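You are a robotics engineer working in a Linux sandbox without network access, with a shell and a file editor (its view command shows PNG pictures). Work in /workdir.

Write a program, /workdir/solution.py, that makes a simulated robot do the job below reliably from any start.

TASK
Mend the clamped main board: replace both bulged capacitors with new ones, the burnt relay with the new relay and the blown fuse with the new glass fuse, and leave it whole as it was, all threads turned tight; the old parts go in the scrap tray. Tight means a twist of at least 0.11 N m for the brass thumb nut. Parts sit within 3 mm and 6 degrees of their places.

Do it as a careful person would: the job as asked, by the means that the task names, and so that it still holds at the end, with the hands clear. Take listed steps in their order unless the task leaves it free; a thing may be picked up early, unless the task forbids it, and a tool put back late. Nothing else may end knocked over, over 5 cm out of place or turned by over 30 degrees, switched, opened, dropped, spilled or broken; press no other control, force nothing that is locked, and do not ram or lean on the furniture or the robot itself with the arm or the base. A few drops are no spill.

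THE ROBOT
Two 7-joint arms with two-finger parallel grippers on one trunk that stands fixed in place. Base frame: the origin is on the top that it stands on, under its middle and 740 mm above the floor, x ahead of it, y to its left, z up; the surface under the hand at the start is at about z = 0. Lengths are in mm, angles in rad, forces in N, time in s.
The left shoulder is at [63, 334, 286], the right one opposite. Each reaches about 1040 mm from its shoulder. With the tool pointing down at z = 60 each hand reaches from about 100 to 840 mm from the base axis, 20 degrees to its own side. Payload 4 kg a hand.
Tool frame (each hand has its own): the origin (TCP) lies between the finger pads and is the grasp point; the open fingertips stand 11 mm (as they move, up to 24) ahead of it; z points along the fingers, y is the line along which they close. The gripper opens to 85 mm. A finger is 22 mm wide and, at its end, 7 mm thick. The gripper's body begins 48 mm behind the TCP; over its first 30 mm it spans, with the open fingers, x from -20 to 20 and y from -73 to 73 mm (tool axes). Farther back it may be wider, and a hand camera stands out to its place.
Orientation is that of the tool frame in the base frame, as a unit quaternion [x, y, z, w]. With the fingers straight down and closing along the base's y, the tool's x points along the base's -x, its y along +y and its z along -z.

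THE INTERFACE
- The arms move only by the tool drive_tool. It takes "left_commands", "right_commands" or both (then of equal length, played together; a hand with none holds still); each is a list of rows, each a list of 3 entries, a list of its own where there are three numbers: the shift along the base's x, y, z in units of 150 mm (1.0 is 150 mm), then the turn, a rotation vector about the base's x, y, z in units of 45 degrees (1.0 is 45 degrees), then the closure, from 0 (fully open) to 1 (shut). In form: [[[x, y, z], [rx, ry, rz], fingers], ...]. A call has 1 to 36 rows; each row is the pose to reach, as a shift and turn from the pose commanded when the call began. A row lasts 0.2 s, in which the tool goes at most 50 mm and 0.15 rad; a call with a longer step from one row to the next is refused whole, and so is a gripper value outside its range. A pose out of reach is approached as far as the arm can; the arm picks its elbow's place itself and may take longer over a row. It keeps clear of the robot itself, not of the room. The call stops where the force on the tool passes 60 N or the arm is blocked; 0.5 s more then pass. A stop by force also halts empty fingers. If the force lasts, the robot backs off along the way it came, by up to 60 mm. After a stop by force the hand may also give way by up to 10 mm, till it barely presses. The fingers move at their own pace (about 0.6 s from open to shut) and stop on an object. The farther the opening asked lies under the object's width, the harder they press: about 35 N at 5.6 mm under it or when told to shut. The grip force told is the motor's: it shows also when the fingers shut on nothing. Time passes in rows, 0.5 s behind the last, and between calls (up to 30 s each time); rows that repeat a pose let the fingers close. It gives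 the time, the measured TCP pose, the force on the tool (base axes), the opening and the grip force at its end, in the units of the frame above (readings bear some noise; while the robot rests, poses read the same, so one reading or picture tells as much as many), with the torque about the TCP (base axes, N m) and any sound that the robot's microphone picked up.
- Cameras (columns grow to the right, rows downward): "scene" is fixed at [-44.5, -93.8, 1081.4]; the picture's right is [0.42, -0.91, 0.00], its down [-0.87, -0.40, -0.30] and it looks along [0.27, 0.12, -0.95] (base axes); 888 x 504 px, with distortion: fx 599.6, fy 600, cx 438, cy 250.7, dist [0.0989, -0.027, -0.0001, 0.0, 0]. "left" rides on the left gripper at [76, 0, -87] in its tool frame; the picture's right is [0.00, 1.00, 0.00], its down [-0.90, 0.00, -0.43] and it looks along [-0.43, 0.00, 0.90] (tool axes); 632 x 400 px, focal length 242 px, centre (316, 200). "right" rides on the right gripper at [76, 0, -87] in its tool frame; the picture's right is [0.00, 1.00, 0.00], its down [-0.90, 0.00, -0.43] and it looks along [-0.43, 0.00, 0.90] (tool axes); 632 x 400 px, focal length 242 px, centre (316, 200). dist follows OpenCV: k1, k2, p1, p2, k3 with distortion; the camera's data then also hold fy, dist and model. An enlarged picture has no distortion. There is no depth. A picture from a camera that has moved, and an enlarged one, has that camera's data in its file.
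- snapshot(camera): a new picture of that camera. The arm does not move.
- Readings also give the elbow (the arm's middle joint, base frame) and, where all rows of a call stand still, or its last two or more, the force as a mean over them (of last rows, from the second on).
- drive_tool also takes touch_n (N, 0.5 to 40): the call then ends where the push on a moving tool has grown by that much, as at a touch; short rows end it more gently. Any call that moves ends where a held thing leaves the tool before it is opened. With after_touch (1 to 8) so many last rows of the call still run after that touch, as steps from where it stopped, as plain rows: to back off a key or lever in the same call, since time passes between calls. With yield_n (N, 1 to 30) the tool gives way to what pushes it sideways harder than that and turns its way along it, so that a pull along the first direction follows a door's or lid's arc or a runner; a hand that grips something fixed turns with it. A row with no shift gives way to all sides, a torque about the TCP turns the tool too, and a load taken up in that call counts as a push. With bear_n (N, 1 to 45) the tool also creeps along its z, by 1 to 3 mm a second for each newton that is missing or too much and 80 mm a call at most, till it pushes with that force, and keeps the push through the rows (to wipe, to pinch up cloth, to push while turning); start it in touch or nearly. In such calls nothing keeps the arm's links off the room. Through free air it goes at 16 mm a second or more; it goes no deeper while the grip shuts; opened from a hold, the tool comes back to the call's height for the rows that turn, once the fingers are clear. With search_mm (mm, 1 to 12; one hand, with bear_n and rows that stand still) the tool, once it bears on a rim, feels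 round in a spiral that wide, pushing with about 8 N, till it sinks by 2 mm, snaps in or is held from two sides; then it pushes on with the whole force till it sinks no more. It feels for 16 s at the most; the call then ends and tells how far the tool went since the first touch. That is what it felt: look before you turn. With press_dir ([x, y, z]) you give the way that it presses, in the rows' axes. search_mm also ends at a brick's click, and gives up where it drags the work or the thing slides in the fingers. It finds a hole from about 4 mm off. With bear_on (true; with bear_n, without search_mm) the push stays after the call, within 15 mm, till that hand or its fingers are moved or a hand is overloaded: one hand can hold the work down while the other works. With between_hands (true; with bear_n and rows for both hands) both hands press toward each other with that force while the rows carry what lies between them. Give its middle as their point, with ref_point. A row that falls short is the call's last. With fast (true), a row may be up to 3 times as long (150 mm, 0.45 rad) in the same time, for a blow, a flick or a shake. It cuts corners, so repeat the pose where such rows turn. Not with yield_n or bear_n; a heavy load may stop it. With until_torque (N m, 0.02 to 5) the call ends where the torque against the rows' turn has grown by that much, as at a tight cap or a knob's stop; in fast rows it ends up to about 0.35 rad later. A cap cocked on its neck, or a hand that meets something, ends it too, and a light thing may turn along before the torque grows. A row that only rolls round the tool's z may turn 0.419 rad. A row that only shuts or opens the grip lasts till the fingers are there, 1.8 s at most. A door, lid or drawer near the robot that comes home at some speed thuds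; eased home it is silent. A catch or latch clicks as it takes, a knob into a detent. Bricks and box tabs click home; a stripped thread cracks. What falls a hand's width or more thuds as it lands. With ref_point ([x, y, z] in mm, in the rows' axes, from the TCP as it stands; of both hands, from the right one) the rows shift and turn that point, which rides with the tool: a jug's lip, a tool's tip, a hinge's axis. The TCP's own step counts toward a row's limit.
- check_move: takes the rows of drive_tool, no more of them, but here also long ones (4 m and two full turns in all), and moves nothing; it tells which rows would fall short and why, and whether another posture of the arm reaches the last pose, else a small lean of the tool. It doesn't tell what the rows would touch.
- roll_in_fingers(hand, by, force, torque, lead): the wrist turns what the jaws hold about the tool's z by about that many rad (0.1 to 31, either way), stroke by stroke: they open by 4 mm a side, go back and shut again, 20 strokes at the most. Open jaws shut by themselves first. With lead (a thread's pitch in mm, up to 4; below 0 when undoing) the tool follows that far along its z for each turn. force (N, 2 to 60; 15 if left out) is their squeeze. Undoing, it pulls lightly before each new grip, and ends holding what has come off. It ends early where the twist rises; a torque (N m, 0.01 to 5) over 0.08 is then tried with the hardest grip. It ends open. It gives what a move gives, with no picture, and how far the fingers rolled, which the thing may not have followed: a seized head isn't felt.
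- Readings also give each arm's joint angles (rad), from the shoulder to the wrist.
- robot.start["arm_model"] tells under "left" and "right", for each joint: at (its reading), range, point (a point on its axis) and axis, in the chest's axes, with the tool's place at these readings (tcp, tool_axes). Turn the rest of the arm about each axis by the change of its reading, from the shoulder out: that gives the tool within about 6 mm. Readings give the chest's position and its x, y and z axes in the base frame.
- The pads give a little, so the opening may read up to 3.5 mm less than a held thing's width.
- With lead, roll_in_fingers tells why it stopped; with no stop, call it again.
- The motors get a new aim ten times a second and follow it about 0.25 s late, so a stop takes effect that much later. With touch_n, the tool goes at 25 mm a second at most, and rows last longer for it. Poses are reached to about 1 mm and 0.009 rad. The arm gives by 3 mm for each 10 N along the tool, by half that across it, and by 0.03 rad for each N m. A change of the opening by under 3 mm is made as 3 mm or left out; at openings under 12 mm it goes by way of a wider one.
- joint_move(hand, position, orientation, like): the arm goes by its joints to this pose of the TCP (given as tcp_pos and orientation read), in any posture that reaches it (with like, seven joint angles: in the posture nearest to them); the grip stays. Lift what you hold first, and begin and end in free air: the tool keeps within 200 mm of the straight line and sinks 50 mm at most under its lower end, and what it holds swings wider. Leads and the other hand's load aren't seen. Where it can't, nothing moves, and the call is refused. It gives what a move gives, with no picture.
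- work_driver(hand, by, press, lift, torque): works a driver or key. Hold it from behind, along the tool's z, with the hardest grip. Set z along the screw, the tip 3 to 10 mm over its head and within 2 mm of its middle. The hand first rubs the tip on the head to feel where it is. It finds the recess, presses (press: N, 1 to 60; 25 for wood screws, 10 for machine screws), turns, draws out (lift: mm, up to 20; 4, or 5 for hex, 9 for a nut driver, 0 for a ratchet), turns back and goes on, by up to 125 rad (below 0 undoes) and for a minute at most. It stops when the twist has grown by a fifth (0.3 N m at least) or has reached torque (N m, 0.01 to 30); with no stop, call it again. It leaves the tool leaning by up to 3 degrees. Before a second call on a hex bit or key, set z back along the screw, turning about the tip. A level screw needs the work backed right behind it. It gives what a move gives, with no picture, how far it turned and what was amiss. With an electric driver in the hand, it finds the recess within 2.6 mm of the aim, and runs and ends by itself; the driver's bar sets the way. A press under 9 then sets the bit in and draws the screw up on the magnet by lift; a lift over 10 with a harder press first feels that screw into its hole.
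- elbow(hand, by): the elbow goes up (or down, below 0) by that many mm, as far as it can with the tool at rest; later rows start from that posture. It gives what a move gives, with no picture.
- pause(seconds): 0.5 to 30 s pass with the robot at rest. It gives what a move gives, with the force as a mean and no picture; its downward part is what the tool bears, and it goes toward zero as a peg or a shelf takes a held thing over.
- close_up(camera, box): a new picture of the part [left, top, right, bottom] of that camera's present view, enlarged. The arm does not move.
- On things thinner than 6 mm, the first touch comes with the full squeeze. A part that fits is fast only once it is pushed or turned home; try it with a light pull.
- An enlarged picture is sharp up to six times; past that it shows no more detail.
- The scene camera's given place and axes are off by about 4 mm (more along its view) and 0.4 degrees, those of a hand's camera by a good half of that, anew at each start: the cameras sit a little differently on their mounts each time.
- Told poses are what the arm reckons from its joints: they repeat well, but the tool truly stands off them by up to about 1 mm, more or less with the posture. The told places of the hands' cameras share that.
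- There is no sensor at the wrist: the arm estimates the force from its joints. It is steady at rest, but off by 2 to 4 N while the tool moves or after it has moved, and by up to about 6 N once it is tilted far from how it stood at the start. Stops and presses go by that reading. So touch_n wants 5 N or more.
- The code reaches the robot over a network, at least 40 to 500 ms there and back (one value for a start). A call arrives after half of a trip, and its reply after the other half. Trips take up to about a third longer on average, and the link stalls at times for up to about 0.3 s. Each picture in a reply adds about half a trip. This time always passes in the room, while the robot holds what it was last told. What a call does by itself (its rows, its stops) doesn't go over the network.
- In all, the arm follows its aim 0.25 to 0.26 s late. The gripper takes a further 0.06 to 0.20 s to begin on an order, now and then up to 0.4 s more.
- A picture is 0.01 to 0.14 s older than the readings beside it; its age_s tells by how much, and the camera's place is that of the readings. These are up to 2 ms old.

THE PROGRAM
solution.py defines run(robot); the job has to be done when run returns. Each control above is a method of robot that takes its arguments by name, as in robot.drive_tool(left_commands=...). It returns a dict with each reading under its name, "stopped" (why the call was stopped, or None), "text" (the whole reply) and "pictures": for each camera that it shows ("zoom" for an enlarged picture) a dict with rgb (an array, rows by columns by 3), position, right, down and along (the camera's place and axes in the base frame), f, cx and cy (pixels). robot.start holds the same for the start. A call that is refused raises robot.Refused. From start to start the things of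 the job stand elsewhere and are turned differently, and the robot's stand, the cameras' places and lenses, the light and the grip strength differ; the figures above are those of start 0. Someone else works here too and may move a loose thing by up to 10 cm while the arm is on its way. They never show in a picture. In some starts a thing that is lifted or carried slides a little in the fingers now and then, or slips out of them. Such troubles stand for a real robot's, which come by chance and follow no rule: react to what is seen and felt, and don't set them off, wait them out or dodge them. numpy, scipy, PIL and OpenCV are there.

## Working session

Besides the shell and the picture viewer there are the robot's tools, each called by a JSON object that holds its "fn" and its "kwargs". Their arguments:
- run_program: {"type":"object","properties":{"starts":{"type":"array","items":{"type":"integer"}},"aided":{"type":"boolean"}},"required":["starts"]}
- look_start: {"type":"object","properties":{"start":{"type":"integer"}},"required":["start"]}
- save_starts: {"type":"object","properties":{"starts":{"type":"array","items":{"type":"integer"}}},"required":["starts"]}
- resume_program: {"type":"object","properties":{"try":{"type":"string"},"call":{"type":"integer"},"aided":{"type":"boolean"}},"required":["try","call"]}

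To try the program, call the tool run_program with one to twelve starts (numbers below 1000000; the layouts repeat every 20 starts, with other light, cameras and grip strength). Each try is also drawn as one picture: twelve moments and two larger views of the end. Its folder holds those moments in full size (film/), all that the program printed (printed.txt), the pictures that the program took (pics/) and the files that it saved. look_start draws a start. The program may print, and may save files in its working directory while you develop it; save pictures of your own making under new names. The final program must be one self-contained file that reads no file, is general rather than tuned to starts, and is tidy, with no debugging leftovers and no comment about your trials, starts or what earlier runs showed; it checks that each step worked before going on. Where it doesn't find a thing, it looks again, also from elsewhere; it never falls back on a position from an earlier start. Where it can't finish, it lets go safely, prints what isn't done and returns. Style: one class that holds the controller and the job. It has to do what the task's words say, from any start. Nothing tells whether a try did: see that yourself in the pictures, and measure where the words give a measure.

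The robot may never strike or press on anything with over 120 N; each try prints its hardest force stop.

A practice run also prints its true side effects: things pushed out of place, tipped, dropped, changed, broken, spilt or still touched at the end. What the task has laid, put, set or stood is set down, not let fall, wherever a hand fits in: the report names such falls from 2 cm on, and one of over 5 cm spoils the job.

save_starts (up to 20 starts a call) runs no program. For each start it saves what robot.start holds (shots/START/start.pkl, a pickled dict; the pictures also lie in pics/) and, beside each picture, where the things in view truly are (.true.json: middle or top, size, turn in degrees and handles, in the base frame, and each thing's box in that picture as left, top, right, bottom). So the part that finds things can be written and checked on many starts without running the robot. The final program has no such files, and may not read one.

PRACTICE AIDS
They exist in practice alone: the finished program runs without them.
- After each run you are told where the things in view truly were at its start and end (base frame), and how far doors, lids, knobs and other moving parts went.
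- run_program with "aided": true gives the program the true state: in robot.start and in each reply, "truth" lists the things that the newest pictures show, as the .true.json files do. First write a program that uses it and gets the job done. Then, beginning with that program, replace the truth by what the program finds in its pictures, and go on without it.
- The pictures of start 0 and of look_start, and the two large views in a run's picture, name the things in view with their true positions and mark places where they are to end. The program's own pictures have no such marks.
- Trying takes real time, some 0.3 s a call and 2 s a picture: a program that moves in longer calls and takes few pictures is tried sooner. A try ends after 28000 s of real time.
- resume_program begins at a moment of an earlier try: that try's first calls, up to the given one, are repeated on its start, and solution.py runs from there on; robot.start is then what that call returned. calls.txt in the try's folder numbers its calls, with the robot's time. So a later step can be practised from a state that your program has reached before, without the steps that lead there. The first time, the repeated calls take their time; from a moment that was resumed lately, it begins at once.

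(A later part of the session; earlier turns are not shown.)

```bash
cd /workdir; ls; wc -l src/*.py; cat src/p0_head.py
```

```text
base.py
build.py
c1.py
c10.py
c11.py
c12.py
c13.py
c14.py
c15.py
c16.py
c2.py
c3.py
c4.py
c5.py
c6.py
c7.py
c8.py
c9.py
d1.py
d2.py
d3.py
d4.py
d5.py
dbg.py
dev.py
e1.py
e2.py
e3.py
e4.py
e5.py
e6.py
e7.py
e8.py
ed.py
eng.py
fake.py
flag.py
g1.py
g2.py
g3.py
g4.py
g5.py
g6.py
g7.py
h1.py
job.py
kin.py
lay.py
layouts.py
lg.py
mont.py
o1.txt
o2.txt
ortho.py
pics
pr.py
runs
shots
solution.py
src
src_old4
src_old6
src_old7
st.py
start0
summ.py
summ2.py
t1.py
t2.py
t3.py
v
vw.py
   353 src/p0_head.py
   452 src/p1_motion.py
   375 src/p2_vision.py
   245 src/p2x_finding.py
   381 src/p3_handling.py
   376 src/p4_job.py
  2182 total
"""Mend the clamped main board with two arms and their hand cameras.

Lengths are in mm, forces in N. A pose is a 4 x 4 matrix in the base frame.
The board's frame lies on the bench under the middle of the shield cover, with y along the cover.
A part's frame lies in the middle of its underside, with z up and its stripe or triangle toward -x.
"""
from functools import partial
from itertools import islice, product

import cv2
import numpy as np
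from scipy.optimize import least_squares
from scipy.spatial import ConvexHull
from scipy.spatial.transform import Rotation

LEFT, RIGHT = "left", "right"
OTHER = {LEFT: RIGHT, RIGHT: LEFT}
ACROSS, UP = np.eye(3)[1:]  # in a tool's frame the fingers close along the first
DOWN = np.diag([-1.0, 1.0, -1.0, 1.0])
RESTING = (0.1, 0.0, 1.55, 0.0, 1.49)  # joints 2 to 6 of an arm that waits
FAR = 40.0  # gaps wider than this all count the same

# The board's drawing, in the board's frame.
BOARD_TOP = 35.5
COVER_TOP = 83.3
STUD_TOP = 90.0
STUDS = (89.0, -89.0)
CAPACITOR_SOCKETS = (54.0, 18.0, -18.0)
RELAY_SOCKET = -54.0
FUSE_SEAT = (-49.0, 0.0, 46.0)
SPARE_FUSE = (-84.0, 0.0, 31.0)  # in the foam's frame
FUSE_RINGS = (0.1, 6.35, 25.65, 31.9)  # where its caps begin and end
THREAD_PITCH = 0.8
THREAD_LENGTH = 25.0  # rad: a nut needs more than this to come off its stud, or to get down to the cover
TIGHT = 0.2  # N m
COLLAR = (6.75, 4.0)  # radius and height of the nut's foot
COVER_LIFT, COVER_SLIDE = 13.0, 210.0  # the cover's ends are open, so just over the studs it can slide off

# Half extents along x and y, corner radius and height of each part's body.
BODIES = {
    "capacitor": (11.0, 11.0, 11.0, 40.0),
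    "relay": (14.0, 7.0, 0.0, 26.0),
    "fuse": (3.15, 3.15, 3.15, 32.0),
    "nut": (9.2, 9.2, 9.2, 14.0),
    "cover": (26.0, 102.0, 0.0, 47.5),
    "tray": (75.0, 60.0, 12.0, 28.0),
    "foam": (108.5, 26.5, 0.0, 20.0),
}
PINS = {"capacitor": ((-5, 0), (5, 0)), "relay": ((-8, -4), (-8, 4), (8, 0))}
HOLES = {"capacitor": (3.0, 3.0), "relay": (4.6, 2.4)}
PIN_LENGTH = 6.0
FOOT_GRIP = {"capacitor": 14.0, "relay": 10.0}  # how much of a body the fingers cover from below
TOP_GRIP = {"capacitor": 20.0, "relay": 13.0, "nut": 11.5, "cover": 20.0}  # and from above
NUTS = ("left nut", "right nut")
REPLACEMENTS = {"first bulged capacitor": "first new capacitor", "second bulged capacitor": "second new capacitor",
                "burnt relay": "new relay", "blown fuse": "new fuse"}
HOVER = 55.0
SEEN, GLIMPSED = 0.26, 0.15  # the share of its edges that a thing has to show in the open, and between the fingers
OFFSETS = np.array([(0, 0, 0), (0, 0, 0), (0, 1, 0), (0, -1, 0), (1, 0, 0), (-1, 0, 0), (1, 1, 0), (-1, -1, 0), (1, -1, 0),
                    (-1, 1, 0)], float)  # tried in turn where a part misses its place
DOT_PITCH = np.array([6.667, 6.643])  # of the 6 x 21 dots on the cover

# Each colour's hue among log(red / green) and log(blue / green), the hue's spread, the saturations where the colour
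# begins and is full, and the share of these that glare takes away.
COLOURS = {"board": (-43, 0, 0.08, 0.25, 0), "foam": (17, 0, 0.1, 0.2, 0), "tray": (-1, 0, 0.35, 0.6, 0.3),
           "capacitor": (110, 0, 0.16, 0.34, 0), "relay": (-75, 8, 0.2, 0.45, 0.55), "nut": (-76, 3, 0.12, 0.34, 0.3)}

# The board seen from above: colour, height, then x from, x to, y from, y to and weight of each patch.
BOARD_PATTERN = [
    ("board", 36, [(-85, 168, -132, 132, -1), (-65, 148, -112, 112, 1), (-30, 30, -104, 104, 0)]),
    ("board", 83, [(-45, 45, -100, 100, 1), (-26, 26, -100, 100, -2)]),
    ("nut", 95, [(-8, 8, 81, 97, 10), (-8, 8, -97, -81, 10)]),
]

LEAFLET = (210.0, 298.0, 27.0)  # half its width, the length of its face and how far that leans back
LAMP = (90, 310, -610, -490, 765, 1200)

# What stands fixed round the board: x from, x to, y from, y to, height.
FIXTURES = {
    "board": [(-64, 145, -136, 117, 36), (-20, 100, -144, -135, 40), (-20, 100, 116, 125, 40),
              (-20, 100, -162, 143, 7), (-11, -3, -156, 137, 10), (81, 89, -156, 137, 10), (-59, -48, -122, -90, 47),
              (36, 143, -130, 105, 40), (52, 143, -130, 105, 54)],
    "tall parts": [(68, 142, -122, 97, 98)],
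    "clips": [(-56, -42, -18, -10, 50), (-56, -42, 10, 18, 50)],
    "walls": [(435, 900, -900, 1500, 2000), (-900, 900, -900, -610, 2000)],
    "next bench": [(-100, 435, 395, 700, 90), (225, 435, 375, 900, 275), (-300, 435, 640, 1500, 330)],
}


def pose(place=(0, 0, 0), axes=np.eye(3)):
    frame = np.eye(4)
    frame[:3, :3], frame[:3, 3] = axes, place
    return frame


def shift(x=0.0, y=0.0, z=0.0):
    return pose((x, y, z))


def turn(axis, degrees):
    frame = np.eye(4)
    i, j = {"x": (1, 2), "y": (2, 0), "z": (0, 1)}[axis]
    cos, sin = np.cos(np.radians(degrees)), np.sin(np.radians(degrees))
    frame[i, i], frame[i, j], frame[j, i], frame[j, j] = cos, -sin, sin, cos
    return frame


def twist(six):
    """The pose (or stack of poses) that is shifted by three numbers and turned by three more."""
    six = np.asarray(six, float)
    frames = np.tile(np.eye(4), six.shape[:-1] + (1, 1))
    frames[..., :3, :3], frames[..., :3, 3] = Rotation.from_rotvec(six[..., 3:]).as_matrix(), six[..., :3]
    return frames


def inverse(frame):
    return np.linalg.inv(frame)


def carry(frame, points):
    """Points of a frame (or of a stack of frames) in the frame's parent."""
    return np.asarray(points, float) @ np.swapaxes(frame[..., :3, :3], -1, -2) + (
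        frame[:3, 3] if frame.ndim == 2 else frame[..., None, :3, 3])


def difference(start, goal):
    """The shift and the rotation vector that lead from one pose (or stack of poses) to another."""
    rotation = goal[..., :3, :3] @ np.swapaxes(start[..., :3, :3], -1, -2)
    return goal[..., :3, 3] - start[..., :3, 3], Rotation.from_matrix(rotation).as_rotvec()


def norm(vectors):
    return np.linalg.norm(vectors, axis=-1)


def unit(vectors):
    return vectors / np.maximum(norm(vectors), 1e-9)[..., None]


def solid(frame, x0, x1, y0, y1, z0, z1, radius=0.0):
    """A box in a frame, its upright edges rounded by the radius."""
    half = np.array([(x1 - x0) / 2 - radius, (y1 - y0) / 2 - radius, (z1 - z0) / 2])
    return frame @ shift((x0 + x1) / 2, (y0 + y1) / 2, (z0 + z1) / 2), half, radius


def raised(tool, height):
    """A tool's pose drawn back as nearly upward as it can be without sweeping a finger sideways."""
    return shift(*height * unit(UP - tool[2, 1] * tool[:3, 1])) @ tool


def fingertip(width):
    """How far the fingertips stand ahead of the TCP at this opening."""
    return 23.7 - 0.9 * (57.2 - np.sqrt(57.2 ** 2 - (width / 2 - 4.7) ** 2))


def sample(image, pixels):
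    """An image's values at a grid of pixels; zero outside."""
    pixels = np.clip(pixels, -9, 9000).astype(np.float32)
    return cv2.remap(image, pixels[..., 0], pixels[..., 1], cv2.INTER_LINEAR)


def blur(image, radius):
    return cv2.GaussianBlur(image, (0, 0), radius)


def lattice(xs, ys, z=0.0):
    return np.stack(np.broadcast_arrays(np.asarray(xs, float)[:, None], ys, z), axis=-1)


def heading_of(frame):
    return np.degrees(np.arctan2(frame[1, 0], frame[0, 0]))


def kind_of(name):
    return name.split()[-1]


def middle_of(name, frame):
    return carry(frame, (0, 0, BODIES[kind_of(name)][3] / 2))


def corners_of(name, frame, spare=0.0):
    half_x, half_y, _, height = BODIES[kind_of(name)]
    return carry(frame, rings(half_x + spare, half_y + spare, 0, -spare, height + spare))


def extent(name, frame, direction, pins=True):
    """Where a part begins and ends along a direction."""
    middle, half = direction @ middle_of(name, frame), width_of(name, frame, direction) / 2
    tips = [direction @ carry(frame, (x, y, -PIN_LENGTH)) for x, y in PINS.get(kind_of(name), ()) if pins]
    return np.array([min([middle - half, *tips]), max([middle + half, *tips])])


def lowest(name, frame, pins=True):
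    return extent(name, frame, UP, pins)[0]


def width_of(name, frame, direction):
    """How wide a part's body is along a direction."""
    half_x, half_y, radius, height = BODIES[kind_of(name)]
    x, y, z = np.abs(direction @ frame[:3, :3])
    return 2 * ((half_x - radius) * x + (half_y - radius) * y + radius * np.hypot(x, y)) + height * z


def squared(name, frame, direction):
    """A part turned about its middle by the least that lays a face, or its round side, square to a direction."""
    half_x, _, radius, _ = BODIES[kind_of(name)]
    local = direction @ frame[:3, :3]
    if radius == half_x and abs(local[2]) < 0.75:
        normal = unit(local * (1, 1, 0))
    else:
        normal = np.sign(local) * (np.abs(local) == np.abs(local).max())
    rotation = Rotation.align_vectors([direction], [frame[:3, :3] @ normal])[0].as_matrix()
    middle = middle_of(name, frame)
    return pose(middle, rotation) @ shift(*-middle) @ frame


def rings(half_x, half_y, radius, *heights):
    """The corners of a rounded rectangle at some heights."""
    angles = np.radians(np.arange(5, 360, 10))
    around = np.c_[np.cos(angles), np.sin(angles)]
    ring = np.unique(np.sign(around) * (half_x - radius, half_y - radius) + radius * around, axis=0)
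    return np.array([(*corner, z) for z in heights for corner in ring])


def hull_edges(corners, tinted=1):
    """The edges of a convex piece: both ends, the normals to the left and right, and how each edge shows."""
    hull, edges = ConvexHull(corners), []
    for face, (vertices, neighbours) in enumerate(zip(hull.simplices, hull.neighbors)):
        for opposite, neighbour in enumerate(neighbours):
            left, right = hull.equations[[face, neighbour], :3]
            ends = corners[np.delete(vertices, opposite)]
            if neighbour > face and left @ right < 0.9999:
                start, end = ends if np.cross(left, right) @ (ends[1] - ends[0]) > 0 else ends[::-1]
                edges.append((*start, *end, *left, *right, 0.5 * (left @ right < 0.8), tinted, 0))
    return edges


def mark_edges(loops, surface, tinted=1):
    """The same for marks on a surface. Their outlines run with the thing's colour on the left."""
    edges = []
    for loop in loops:
        points, normals = surface(*np.transpose(loop).astype(float))
        edges += [(*start, *end, *normal, *normal, 1, 0, tinted)
                  for start, end, normal in zip(points, np.roll(points, -1, axis=0), normals)]
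    return edges


def end_face(height, facing=1):
    return lambda x, y: (np.c_[x, facing * y, 0 * x + height], np.outer(1 + 0 * x, facing * UP))


def sleeve(radius):
    """A cylinder's side, by height and by arc from its -x side."""
    def surface(z, arc):
        normals = np.c_[-np.cos(arc / radius), np.sin(arc / radius), 0 * z]
        return radius * normals + np.outer(z, UP), normals
    return surface


def oblong(x0, x1, y0, y1, pieces=1):
    return np.r_[np.linspace((x0, y0), (x0, y1), pieces + 1), np.linspace((x1, y1), (x1, y0), pieces + 1)]


def circle(radius, step=15):
    angles = np.radians(np.arange(0, 360, step))
    return radius * np.c_[np.cos(angles), -np.sin(angles)]


def patches(surface, us, vs, white):
    """Points of a surface, their normals and how much white print each has."""
    u, v, _ = lattice(us, vs).reshape(-1, 3).T
    return np.c_[(*surface(u, v), white(u, v))]


def wireframe(step, body, *details):
    """A thing's edges cut into short bits (middle, stride, and on as for an edge): the plain body's, then all."""
    bits = []
    for edges in (body, body + sum(details, [])):
        edges = np.array(edges)
        counts = np.ceil(norm(edges[:, 3:6] - edges[:, :3]) / step).astype(int)
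        shares = np.concatenate([np.arange(count) + 0.5 for count in counts])[:, None]
        edges[:, 3:6] = (edges[:, 3:6] - edges[:, :3]) / counts[:, None]
        edges = np.repeat(edges, counts, axis=0)
        edges[:, :3] += shares * edges[:, 3:6]
        bits.append(edges.astype(np.float32))
    return bits


WIREFRAMES = {
    "capacitor": wireframe(
        2, hull_edges(np.vstack([rings(11, 11, 11, 0.6, 39.4), rings(10.4, 10.4, 10.4, 0, 40)])),
        *(hull_edges(rings(0.6, 0.6, 0.6, -5.7, -0.2)[::5] + (x, y, 0), 0) for x, y in PINS["capacitor"]),
        mark_edges([circle(9)], end_face(40.3)),
        mark_edges([oblong(-7, 7, -0.25, 0.25), oblong(-0.25, 0.25, -7, 7)], end_face(40.3), 0),
        mark_edges([oblong(0.8, 39.2, -6.3, 6.3, 5)], sleeve(11))),
    "relay": wireframe(
        2, hull_edges(rings(13.8, 6.8, 0, 0.2, 25.8)),
        *(hull_edges(rings(1.6, 0.5, 0, -5.4, -0.2) + (x, y, 0), 0) for x, y in PINS["relay"]),
        mark_edges([[(-11, 0), (-4.8, 4.1), (-4.8, -4.1)]], end_face(26))),
    "nut": wireframe(
        2, hull_edges(rings(9.25, 9.25, 9.25, COLLAR[1], 14)), hull_edges(rings(*[COLLAR[0]] * 3, 0, COLLAR[1] - 0.2), 0),
        mark_edges([circle(2.8, 30)], end_face(14), 0), mark_edges([circle(2.8, 30)], end_face(0, -1), 0)),
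    "fuse": wireframe(2, hull_edges(rings(3, 3, 3, 0, 32), 0)),
    "tray": wireframe(6, hull_edges(rings(75, 60, 12, 0, 28))),
    "foam": wireframe(6, hull_edges(rings(108.5, 26.5, 0, 0, 20))),
}
SLEEVE = patches(sleeve(11), np.arange(7, 34, 3), np.arange(-34, 35), lambda _, arc: np.interp(
    np.abs(arc), (0, 2, 5.5, 7, 15.5, 17, 19.4, 21), (0.6, 1, 1, 0, 0, 0.45, 0.45, 0)))  # the stripe and the rating

# The ways that each plain body can rest, and the turns about its middle that change little but its details.
RESTS = {"capacitor": (0, 90), "relay": (0, 90), "nut": (0, 90, 180), "fuse": (90,), "tray": (0,), "foam": (0,)}
LIKENESSES = {
    "capacitor": [turn("x", tilt) @ turn("z", roll) for tilt in (0, 180) for roll in range(0, 360, 3)],
    "relay": [turn("y", tilt) @ turn("z", roll) for tilt in range(0, 360, 90) for roll in (0, 180)],
    "nut": [np.eye(4), shift(z=COLLAR[1]) @ turn("x", 180)],
}


class NoWay(RuntimeError):
    """No collision-free way was found, and nothing has been touched."""


class Mender:
    def __init__(self, robot):
        self.robot = robot
        self.now = dict(robot.start)
        self.random = np.random.default_rng(0)
        self.arms = {hand: self.read_arm(hand) for hand in OTHER}
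        self.aim = {hand: self.tool(hand) for hand in OTHER}
        self.closure = {hand: 0.0 for hand in OTHER}
        self.held = {hand: None for hand in OTHER}  # name, and pose in the tool's frame
        self.grip_width = {hand: 0.0 for hand in OTHER}
        self.mount = {hand: inverse(self.tool(hand)) @ self.told_camera(robot.start["pictures"][hand])
                      for hand in OTHER}
        self.mount_error = {hand: np.eye(4) for hand in OTHER}
        self.cast = {camera: self.colour_cast(picture) for camera, picture in robot.start["pictures"].items()}
        self.board = None
        self.bias = {hand: np.eye(4) for hand in OTHER}  # from the board to where each arm reckons it to be
        self.seats = {}  # where each of the board's parts belongs
        self.things = {}  # the pose of each part that is not in a hand
        self.fitted = set()  # parts that are fast in their places
        self.astray = set()  # parts that have to be looked for
        self.wound = dict.fromkeys(NUTS, 0.0)  # how far each nut has been screwed on again
        self.missed = {}  # where a hand's camera last failed to make each part out
        self.solids = {
            "bench": [solid(np.eye(4), -2000, 2000, -2000, 2000, -500, 0)],
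            "headroom": [solid(np.eye(4), -2000, 2000, -2000, 2000, 950, 2000)],
            "trunk": [solid(np.eye(4), -50, 50, -50, 50, 0, 80, 50),
                      solid(np.eye(4), -120, 83, -26, 26, 66, 108),
                      solid(shift(z=104) @ turn("y", -14), -24, 24, -24, 24, 0, 700, 24),
                      solid(np.eye(4), -320, -20, -120, 120, 640, 950)],
        }
```

```bash
cd /workdir; cat src/p1_motion.py
```

```text
    # ---------------------------------------------------------------- readings

    def call(self, control, **arguments):
        reply = getattr(self.robot, control)(**arguments)
        self.now.update(reply)
        return reply

    def tool(self, hand):
        return pose(self.now[hand + "_tcp_pos"], Rotation.from_quat(self.now[hand + "_orientation"]).as_matrix())

    def joints(self, hand):
        return np.array(self.now[hand + "_joint angles"], float)

    def opening(self, hand):
        return float(self.now[hand + "_opening"])

    def force(self, hand):
        return np.array(self.now[hand + "_wrist_force"], float)

    def height(self, hand):
        return float(self.now[hand + "_tcp_pos"][2])

    def heard(self, *sounds):
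        lines = [line for line in self.now["text"].splitlines() if "heard" in line]
        return any(sound in line for line in lines for sound in sounds)

    # ---------------------------------------------------------------- kinematics

    def read_arm(self, hand):
        model, chest = self.robot.start["arm_model"][hand], np.array(self.robot.start["chest position"])
        axes = unit(np.array(model["axis"], float))
        cross = np.cross(axes[:, None], -np.eye(3))
        tool_axes = Rotation.from_matrix(np.array(model["tool_axes"]).T).as_matrix()
        return {"at": np.array(model["at"]), "range": np.array(model["range"]), "axes": axes, "cross": cross,
                "points": np.array(model["point"]) + chest, "tool": pose(np.array(model["tcp"]) + chest, tool_axes)}

    def forward(self, hand, joints):
        """Tool poses, joint points and joint axes for a stack of postures."""
        arm = self.arms[hand]
        angles = (joints - arm["at"])[:, :, None, None]
        steps = np.eye(3) + np.sin(angles) * arm["cross"] + (1 - np.cos(angles)) * (arm["cross"] @ arm["cross"])
        frames = np.tile(np.eye(4), (len(joints), 1, 1))
        points, axes = np.empty((2, len(joints), 7, 3))
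        for i, (point, axis) in enumerate(zip(arm["points"], arm["axes"])):
            points[:, i] = frames[:, :3, :3] @ point + frames[:, :3, 3]
            axes[:, i] = frames[:, :3, :3] @ axis
            frames[:, :3, :3] = frames[:, :3, :3] @ steps[:, i]
            frames[:, :3, 3] = points[:, i] - frames[:, :3, :3] @ point
        return frames @ arm["tool"], points, axes

    def converge(self, hand, joints, goals, rounds, inset=0.0):
        """Least-norm steps toward the goals, as the arm takes them; also how well each posture serves."""
        low, high = self.arms[hand]["range"].T
        for _ in range(rounds):
            tools, points, axes = self.forward(hand, joints)
            way, rotation = difference(tools, goals)
            error = np.hstack([way / 300, rotation])
            jacobian = np.concatenate([np.cross(axes, tools[:, None, :3, 3] - points) / 300, axes], axis=2)
            square = jacobian.transpose(0, 2, 1) @ jacobian
            damping = 1e-5 + 0.02 * (error ** 2).sum(axis=1)[:, None, None]
            step = (jacobian @ np.linalg.solve(square + damping * np.eye(6), error[..., None]))[..., 0]
            step *= np.minimum(1, 0.5 / np.maximum(np.abs(step).max(axis=1), 1e-9))[:, None]
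            joints = np.clip(joints + step, low + inset, high - inset)
        ease = np.minimum(np.sqrt(np.abs(np.linalg.eigvalsh(square)[:, 0])),
                          2 * np.minimum(joints - low, high - joints).min(axis=1))
        return joints, np.where(norm(error) < 0.004, ease, 0.0)

    @staticmethod
    def fill_in(tracks):
        """Tracks of poses with the straight ways between them filled in."""
        filled = [tracks[:, 0]]
        for start, goal in zip(tracks.swapaxes(0, 1), tracks.swapaxes(0, 1)[1:]):
            way, rotation = difference(start, goal)
            count = int(np.ceil(max(norm(way).max() / 14, norm(rotation).max() / 0.2, 1)))
            for share in np.arange(1, count + 1) / count:
                step = start.copy()
                step[:, :3, :3] = Rotation.from_rotvec(rotation * share).as_matrix() @ start[:, :3, :3]
                step[:, :3, 3] += way * share
                filled.append(step)
        return np.stack(filled, axis=1)

    def follow(self, hand, joints, tracks):
        """The postures that the arm passes along filled-in tracks, and the least ease on the way."""
        passed, least = [], np.ones(len(joints))
        for goals in tracks.swapaxes(0, 1):
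            joints, ease = self.converge(hand, joints, goals, 3)
            passed.append(joints)
            least = np.minimum(least, ease)
        return np.stack(passed, axis=1), least

    # ---------------------------------------------------------------- clearance

    @staticmethod
    def hand_shape(width):
        """Balls (x, y, z, radius) that cover the gripper, camera and wrist, in the tool's frame."""
        half, tip, shut = width / 2, fingertip(width), 1 - width / 85
        finger = [(x, half + y, tip, 0) for x in (-11, 0, 11) for y in (0, 6.6)]
        finger += [(x, half + 3.3, tip - back, 3.4) for x in (-8, 8) for back in (4, 12, 21, 30)]
        finger += [(x, half + 10, tip - back, 3.7) for x in (-4, 4) for back in (10, 17, 24, 31)]
        finger += [(x, half + y, tip - back, 6.5) for x in (-8, 8) for y, back in ((9, 41), (17, 46), (25.5, 50))]
        finger += [(x, half + 7, tip - 58, 8) for x in (-13, 13)]
        knuckle, elbow = np.array([half + 25.5, tip - 50]), np.array([65 - 8 * shut, 22 * shut - 86])
        finger += [(x, *(knuckle + (elbow - knuckle) * share), 9) for x in (-7, 7) for share in (0.33, 0.67, 1)]
        finger += [(0, 21, -75, 26), (62, 24, -153, 31)]
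        middle = [(83, 0, -98, 26), (55, 0, -115, 15), (-42, 0, -104, 31), (0, 0, -112, 44), (0, 0, -150, 47),
                  (0, 0, -190, 47), (0, 0, -230, 47), (0, 0, -270, 56), (0, 0, -309, 68)]
        return np.vstack([finger, np.array(finger) * [1, -1, 1, 1], middle])

    @staticmethod
    def part_shape(name):
        """Balls that cover a part, in its own frame."""
        half_x, half_y, _, height = BODIES[kind_of(name)]
        radius = min(half_x, half_y, height / 2, 13)
        low = radius - PIN_LENGTH * (kind_of(name) in PINS)
        spans = ((radius - half_x, half_x - radius), (radius - half_y, half_y - radius), (low, height - radius))
        counts = [int(np.ceil((b - a) / (1.6 * radius))) + 1 for a, b in spans]
        centres = list(product(*(np.linspace(*span, count) for span, count in zip(spans, counts))))
        return np.c_[centres, np.full(len(centres), 1.25 * radius)]

    def load_shape(self, hand):
        """Balls that cover what the hand holds, in the tool's frame."""
        if not self.held[hand]:
            return np.zeros((0, 4))
        name, grip = self.held[hand]
        return self.placed(self.part_shape(name), grip)

    @staticmethod
    def placed(shape, frames):
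        centres = carry(frames, shape[:, :3])
        return np.concatenate([centres, np.broadcast_to(shape[:, 3:], centres.shape[:-1] + (1,))], axis=-1)

    @staticmethod
    def arm_shape(points):
        """Balls over the column (4), the upper arm (7) and the forearm (4) for stacks of joint points."""
        shoulder, elbow, wrist = points[:, 1], points[:, 3], points[:, 5]
        centres = [points[:, 0] * [1, 1, 0] + [0, 0, z] for z in (25, 85, 145, 205)]
        centres += [shoulder + (elbow - shoulder) * share for share in (0, 0.17, 0.33, 0.5, 0.67, 0.83, 1)]
        centres += [elbow + (wrist - elbow) * share for share in (0.2, 0.4, 0.6, 0.8)]
        radii = np.array([58, 58, 58, 64, 80, 76, 68, 64, 68, 78, 86, 78, 66, 60, 66], float)
        return np.concatenate([np.stack(centres, axis=1), np.tile(radii[:, None], (len(points), 1, 1))], axis=2)

    def body(self, hand, joints=None, width=None):
        """Balls over a whole arm, as it stands or in the given posture."""
        tools, points, _ = self.forward(hand, np.array([self.joints(hand) if joints is None else joints]))
        shape = self.hand_shape(self.opening(hand) if width is None else width)
        if joints is None:
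            shape = np.vstack([shape, self.load_shape(hand)])
        return np.vstack([self.arm_shape(points)[0], self.placed(shape, tools[0])])

    def obstacles(self, skip=()):
        found = [each for name, solids in self.solids.items() if name not in skip for each in solids]
        for name, frame in self.things.items():
            if name not in skip and name not in self.astray:
                half_x, half_y, radius, height = BODIES[kind_of(name)]
                if name == "tray":
                    found += [solid(frame, side * half_x - 2.5, side * half_x + 2.5, -half_y, half_y, 0, height)
                              for side in (0.98, -0.98)]
                    found += [solid(frame, -half_x, half_x, side * half_y - 2.5, side * half_y + 2.5, 0, height)
                              for side in (0.98, -0.98)]
                    height = 4
                found.append(solid(frame, -half_x, half_x, -half_y, half_y, 0, height, radius))
        return found

    def gaps(self, balls, skip=(), others=None):
        """The distance from each ball to the nearest obstacle or other ball."""
        centres, radii = balls[..., :3].reshape(-1, 3), balls[..., 3].reshape(-1)
        gaps = np.full(len(radii), FAR)
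        low, high = (centres - radii[:, None] - FAR).T.copy(), (centres + radii[:, None] + FAR).T.copy()

        def near(middle, reach):
            close = (low[2] < middle[2] + reach[2]) & (high[2] > middle[2] - reach[2])
            for axis in (0, 1):
                close &= (low[axis] < middle[axis] + reach[axis]) & (high[axis] > middle[axis] - reach[axis])
            return np.flatnonzero(close)

        for frame, half, radius in self.obstacles(skip):
            which = near(frame[:3, 3], np.abs(frame[:3, :3]) @ half + radius)
            if len(which):
                x, y, z = (np.abs((centres[which] - frame[:3, 3]) @ frame[:3, :3]) - half).T
                flat = np.hypot(np.maximum(x, 0), np.maximum(y, 0)) + np.minimum(np.maximum(x, y), 0) - radius
                gap = np.hypot(np.maximum(flat, 0), np.maximum(z, 0)) + np.minimum(np.maximum(flat, z), 0)
                gaps[which] = np.minimum(gaps[which], gap - radii[which])
        for group in [] if others is None else np.array_split(others, 1 + len(others) // 14):
            first, last = (group[:, :3] - group[:, 3:]).min(axis=0), (group[:, :3] + group[:, 3:]).max(axis=0)
            which = near((first + last) / 2, (last - first) / 2)
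            if len(which):
                gap = (norm(centres[which, None] - group[:, :3]) - group[:, 3]).min(axis=1)
                gaps[which] = np.minimum(gaps[which], gap - radii[which])
        return gaps.reshape(balls.shape[:-1])

    def arm_gaps(self, hand, joints, shape, others):
        """The gap of the arm's links to everything, the hand included, for a stack of postures."""
        tools, points, _ = self.forward(hand, joints)
        links = self.arm_shape(points)
        outer = self.placed(shape[shape[:, 3] > 8.5], tools)
        inner = norm(outer[:, :, None, :3] - links[:, None, :8, :3]) - outer[:, :, None, 3] - links[:, None, :8, 3]
        return np.minimum(self.gaps(links[:, 5:], others=others).min(axis=1), inner.min(axis=(1, 2))), tools

    # ---------------------------------------------------------------- planning

    def rank(self, hand, options, width, skip, others, slack):
        """Of options (cost, poses): those in reach that leave the hand room, best first; all costs; all tracks."""
        if not options:
            return np.zeros(0, int), None, None
        shape = self.hand_shape(self.opening(hand) if width is None else width)
        tracks = self.fill_in(np.array([poses for _, poses in options]))
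        room = self.gaps(self.placed(shape, tracks), skip, others)
        costs = np.array([cost for cost, _ in options], float)
        costs += 0.15 * np.maximum(0, 10 - room[:, :, shape[:, 3] > 6].min(axis=(1, 2)))
        room = room.min(axis=(1, 2))
        costs += np.maximum(0, 2.2 - room)
        if self.held[hand]:
            load = self.placed(self.load_shape(hand), tracks[:, 0])
            room = np.minimum(room, self.gaps(load, skip, others).min(axis=1))
        spans = norm(carry(tracks, [(0, 0, -309)])[:, :, 0] - self.arms[hand]["points"][1])
        usable = np.flatnonzero((room >= slack) & (spans.max(axis=1) < 730) & (spans.min(axis=1) > 250))
        return usable[np.argsort(costs[usable], kind="stable")], costs, tracks

    @staticmethod
    def strain(ease, gap):
        return 0.06 * np.maximum(0, 30 - gap) + 8 * np.maximum(0, 0.3 - ease)

    def postures(self, hand, options, width=None, skip=(), others=None, slack=0.5, batches=8):
        """For options (cost, poses), yields the index, first posture and whole cost of those that work, best first."""
        shape = self.hand_shape(self.opening(hand) if width is None else width)
        others = self.body(OTHER[hand]) if others is None else others
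        usable, costs, tracks = self.rank(hand, options, width, skip, others, slack)
        low, high = self.arms[hand]["range"].T
        for first in range(0, min(len(usable), 10 * batches), 10):
            which = np.repeat(usable[first:first + 10], 24)
            seeds = self.random.uniform(low, high, (len(which), 7))
            seeds[:, 1] = np.abs(seeds[:, 1]) / 2
            seeds[::3] = self.joints(hand) + self.random.normal(0, 0.5, (len(seeds[::3]), 7))
            seeds[::24] = self.joints(hand)
            joints, ease = self.converge(hand, seeds, tracks[which, 0], 40, inset=0.08)
            which, joints = which[ease > 0.08], joints[ease > 0.08]
            if not len(which):
                continue
            passed, ease = self.follow(hand, joints, tracks[which])
            gap = self.arm_gaps(hand, passed.reshape(-1, 7), shape, others)[0].reshape(len(which), -1).min(axis=1)
            travel = np.abs(joints - self.joints(hand)) * [1.5, 1.5, 1.2, 1.2, 0.8, 0.8, 0.4]
            wound = (passed[:, [0, -1]] ** 2 @ [0.05, 0.1, 0.15, 0, 0.15, 0, 0.12]).mean(axis=1)
            total = costs[which] + 0.3 * norm(travel) + wound + self.strain(ease, gap)
            for i in [i for i in np.argsort(total) if ease[i] > 0.08 and gap[i] > 0][:6]:
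                yield which[i], passed[i, 0], total[i]

    def route(self, hand, goal):
        """Postures that lead from the present one to the goal without touching anything, or None."""
        start, others = self.joints(hand), self.body(OTHER[hand])
        shape = np.vstack([self.hand_shape(self.opening(hand)), self.load_shape(hand)])
        ends = np.array([start, goal])

        def room(joints):
            gap, tools = self.arm_gaps(hand, joints, shape, others)
            return np.minimum(gap, self.gaps(self.placed(shape, tools), others=others).min(axis=1))

        spare = room(ends) - 1

        def free(a, b):
            stride = np.abs(b - a) @ [700, 700, 500, 500, 300, 300, 110]
            joints = np.linspace(a, b, int(stride / 24) + 3)
            wanted = np.minimum(14, (spare + 25 * norm(joints[:, None] - ends)).min(axis=1))
            return all((room(joints[part]) >= wanted[part]).all() for part in (slice(2, None, 5), slice(None)))

        if free(start, goal):
            return [goal]
        tools = self.forward(hand, ends)[0]
        for rise in (40, 90, 160, 260):
            higher = tools.copy()
            higher[:, 2, 3] = np.maximum(tools[:, 2, 3], tools[:, 2, 3].min() + rise)
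            path = [start, *self.converge(hand, ends, higher, 15, inset=0.05)[0], goal]
            if all(free(a, b) for a, b in zip(path, path[1:])):
                return self.shortened(path, free)
        path = self.grow_trees(hand, start, goal, free)
        return path and self.shortened(path, free)

    def grow_trees(self, hand, start, goal, free):
        """Grows random trees of postures from both ends till they meet."""
        low, high = self.arms[hand]["range"].T
        trees = ([[start]], [[goal]])

        def nearest(tree, joints):
            return tree[np.argmin([norm(branch[-1] - joints) for branch in tree])]

        for attempt in range(500):
            side = attempt % 2
            centre = start + (goal - start) * self.random.uniform()
            wish = np.clip(centre + self.random.normal(0, 0.3 + attempt / 400, 7), low + 0.2, high - 0.2)
            branch = nearest(trees[side], wish)
            tip = branch[-1] + (wish - branch[-1]) * min(1, self.random.uniform(0.2, 1) / norm(wish - branch[-1]))
            if free(branch[-1], tip):
                trees[side].append(branch + [tip])
                facing = nearest(trees[1 - side], tip)
                if free(tip, facing[-1]):
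                    path = branch + [tip] + facing[::-1]
                    return path[::-1] if side else path
        return None

    @staticmethod
    def shortened(path, free):
        kept, at = [], 0
        while at < len(path) - 1:
            at = next(to for to in range(len(path) - 1, at, -1) if to == at + 1 or free(path[at], path[to]))
            kept.append(path[at])
        return kept

    # ---------------------------------------------------------------- moving

    def swing(self, hand, goal, splits=2):
        """Goes straight in joint space, in pieces short enough for the tool to keep near a line."""
        start = self.joints(hand)
        tools = self.forward(hand, np.linspace(start, goal, 13))[0]
        places = tools[:, :3, 3]
        bulge = norm(places - np.linspace(places[0], places[-1], 13)).max()
        if bulge > 110 or places[:, 2].min() < min(places[0, 2], places[-1, 2]) - 30:
            return self.swing(hand, (start + goal) / 2, splits) and self.swing(hand, goal, splits)
        try:
            self.call("joint_move", hand=hand, position=places[-1].tolist(), like=goal.tolist(),
                      orientation=Rotation.from_matrix(tools[-1, :3, :3]).as_quat().tolist())
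        except self.robot.Refused:
            if np.abs(goal - start).max() < 0.3:
                self.glide(hand, tools[-1])
                return True
            return splits > 0 and self.swing(hand, (start + goal) / 2, splits - 1) and self.swing(hand, goal, splits - 1)
        self.aim[hand] = self.tool(hand) if self.now["stopped"] else tools[-1]
        self.check_hold(hand)
        if self.now["stopped"]:
            raise RuntimeError(f"the {hand} arm was held up: {self.now['stopped']}")
        return np.abs(self.joints(hand) - goal).max() < 0.25

    def travel(self, hand, goal):
        """Takes the arm to a posture along a free route; tells whether it got there."""
        for _ in range(2):
            if np.abs(goal - self.joints(hand)).max() < 0.004:
                return True
            path = self.route(hand, goal)
            if not path:
                break
            if all(self.swing(hand, joints) for joints in path):
                return True
        return False

    def convey(self, hand, options, width, skip, slack):
        """Carries a part to one of the options along straight lines, as low as is clear; returns its poses or None."""
        others, here = self.body(OTHER[hand]), self.aim[hand]
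        shape = np.vstack([self.hand_shape(self.opening(hand)), self.load_shape(hand)])
        ranked = self.rank(hand, options, width, skip, others, slack)[0][:40]
        spare = self.gaps(self.placed(shape, here), others=others).min() - 1
        found = []
        for rise in (0, 15, 35, 60, 100, 150):
            if not len(ranked) or len(found) > 3:
                break
            firsts = np.array([options[index][1][0] for index in ranked])
            ways = np.stack([np.broadcast_to(here, firsts.shape)] * 2 + [firsts] * 2, axis=1)
            ways[:, 1:3, 2, 3] += rise
            ways[:, 1, 2, 3] = np.maximum(ways[:, 1, 2, 3], ways[:, 2, 2, 3])
            if rise > 15:
                ways[:, 2, 2, 3] = np.maximum(ways[:, 2, 2, 3], ways[:, 1, 2, 3] - rise)
            tracks = self.fill_in(ways)
            room = self.gaps(self.placed(shape, tracks), others=others).min(axis=2)
            places = tracks[:, :, :3, 3]
            wanted = np.minimum(spare + 0.1 * norm(places - places[:, :1]),
                                room[:, -1:] - 1 + 0.1 * norm(places - places[:, -1:]))
            clear = np.flatnonzero((room >= np.minimum(wanted, 9)).all(axis=1))
            if not len(clear):
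                continue
            ends = self.fill_in(np.array([options[index][1] for index in ranked[clear]]))
            passed, ease = self.follow(hand, np.tile(self.joints(hand), (len(clear), 1)),
                                       np.concatenate([tracks[clear], ends], axis=1))
            gap = self.arm_gaps(hand, passed.reshape(-1, 7), shape, others)[0].reshape(len(clear), -1).min(axis=1)
            detours = rise / 40 + norm(difference(here, firsts)[1]) / 3
            found += [(options[ranked[i]][0] + detours[i] + self.strain(ease[k], gap[k]), ranked[i], ways[i])
                      for k, i in enumerate(clear) if ease[k] > 0.12 and gap[k] > 0]
        if not found:
            return None
        _, index, way = min(found, key=lambda each: each[0])
        for step in way[1:]:
            if self.apart(self.aim[hand], step) > 0.5:
                self.glide(hand, step)
        return options[index][1]

    def approach(self, hand, options, width=None, skip=(), slack=0.5):
        """Goes to the first pose of the best option whose poses can all be driven; returns that option's poses."""
        poses = self.convey(hand, options, width, skip, slack) if self.held[hand] else None
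        if poses:
            return poses
        for tried, (index, joints, _) in enumerate(self.postures(hand, options, width, skip, slack=slack)):
            if self.travel(hand, joints):
                return options[index][1]
            if tried >= 5:
                break
        raise NoWay(f"the {hand} hand has no free way")

    def play(self, hand, way, rotation, count, dwell=0, pivot=np.zeros(3), sway=0.0, **options):
        """Shifts the tool and turns it about a point (given from the TCP) evenly over so many rows, then dwells.

        Sway is a further shift for each row.
        """
        shares = np.minimum(np.arange(1, count + dwell + 1) / count, 1)[:, None]
        turns = Rotation.from_rotvec(rotation * shares)
        shifts = way * shares + pivot - turns.as_matrix() @ pivot + sway
        rows = [[(step / 150).tolist(), (rotation * share / (np.pi / 4)).tolist(), self.closure[hand]]
                for step, share in zip(shifts, shares)]
        self.call("drive_tool", **{hand + "_commands": rows}, **options)
        aim = self.aim[hand]
        self.aim[hand] = pose(aim[:3, 3] + shifts[-1], turns[-1].as_matrix() @ aim[:3, :3])
        if self.now["stopped"]:
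            self.aim[hand] = self.tool(hand)
        self.check_hold(hand)

    def drive(self, hand, goal, pace=25.0, dwell=0, **options):
        """Goes straight to a pose, by at most pace mm a row."""
        way, rotation = difference(self.aim[hand], goal)
        count = int(np.clip(np.ceil(max(norm(way) / pace, norm(rotation) / 0.12)), 1, 36 - dwell))
        self.play(hand, way, rotation, count, dwell, **options)

    def glide(self, hand, goal, pace=25.0):
        """Goes straight through free air and makes sure that the tool got there."""
        for _ in range(2):
            self.drive(hand, goal, pace)
            way, rotation = difference(self.tool(hand), goal)
            if self.now["stopped"]:
                break
            if norm(way) < 2.5 and norm(rotation) < 0.04:
                return
            self.aim[hand] = self.tool(hand)
        raise RuntimeError(f"the {hand} hand was held up: {self.now['stopped']}")

    def move_by(self, hand, x=0.0, y=0.0, z=0.0, pace=25.0, dwell=0, **options):
        self.drive(hand, shift(x, y, z) @ self.aim[hand], pace, dwell, **options)

    def set_fingers(self, hand, width):
        self.closure[hand] = float(np.clip(1 - width / 85, 0, 1))
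        self.play(hand, np.zeros(3), np.zeros(3), 1)

    def check_hold(self, hand):
        if self.held[hand] and self.opening(hand) < self.grip_width[hand] - 3:
            name = self.let_go(hand)
            self.astray.add(name)
            raise RuntimeError(f"the {name} slipped out of the {hand} hand")

    def let_go(self, hand):
        """Notes that the hand no longer has its part."""
        (name, grip), self.held[hand] = self.held[hand], None
        self.things[name] = self.tool(hand) @ grip
        return name

    @staticmethod
    def apart(first, second):
        way, rotation = difference(first, second)
        return norm(way) + 30 * norm(rotation)
```

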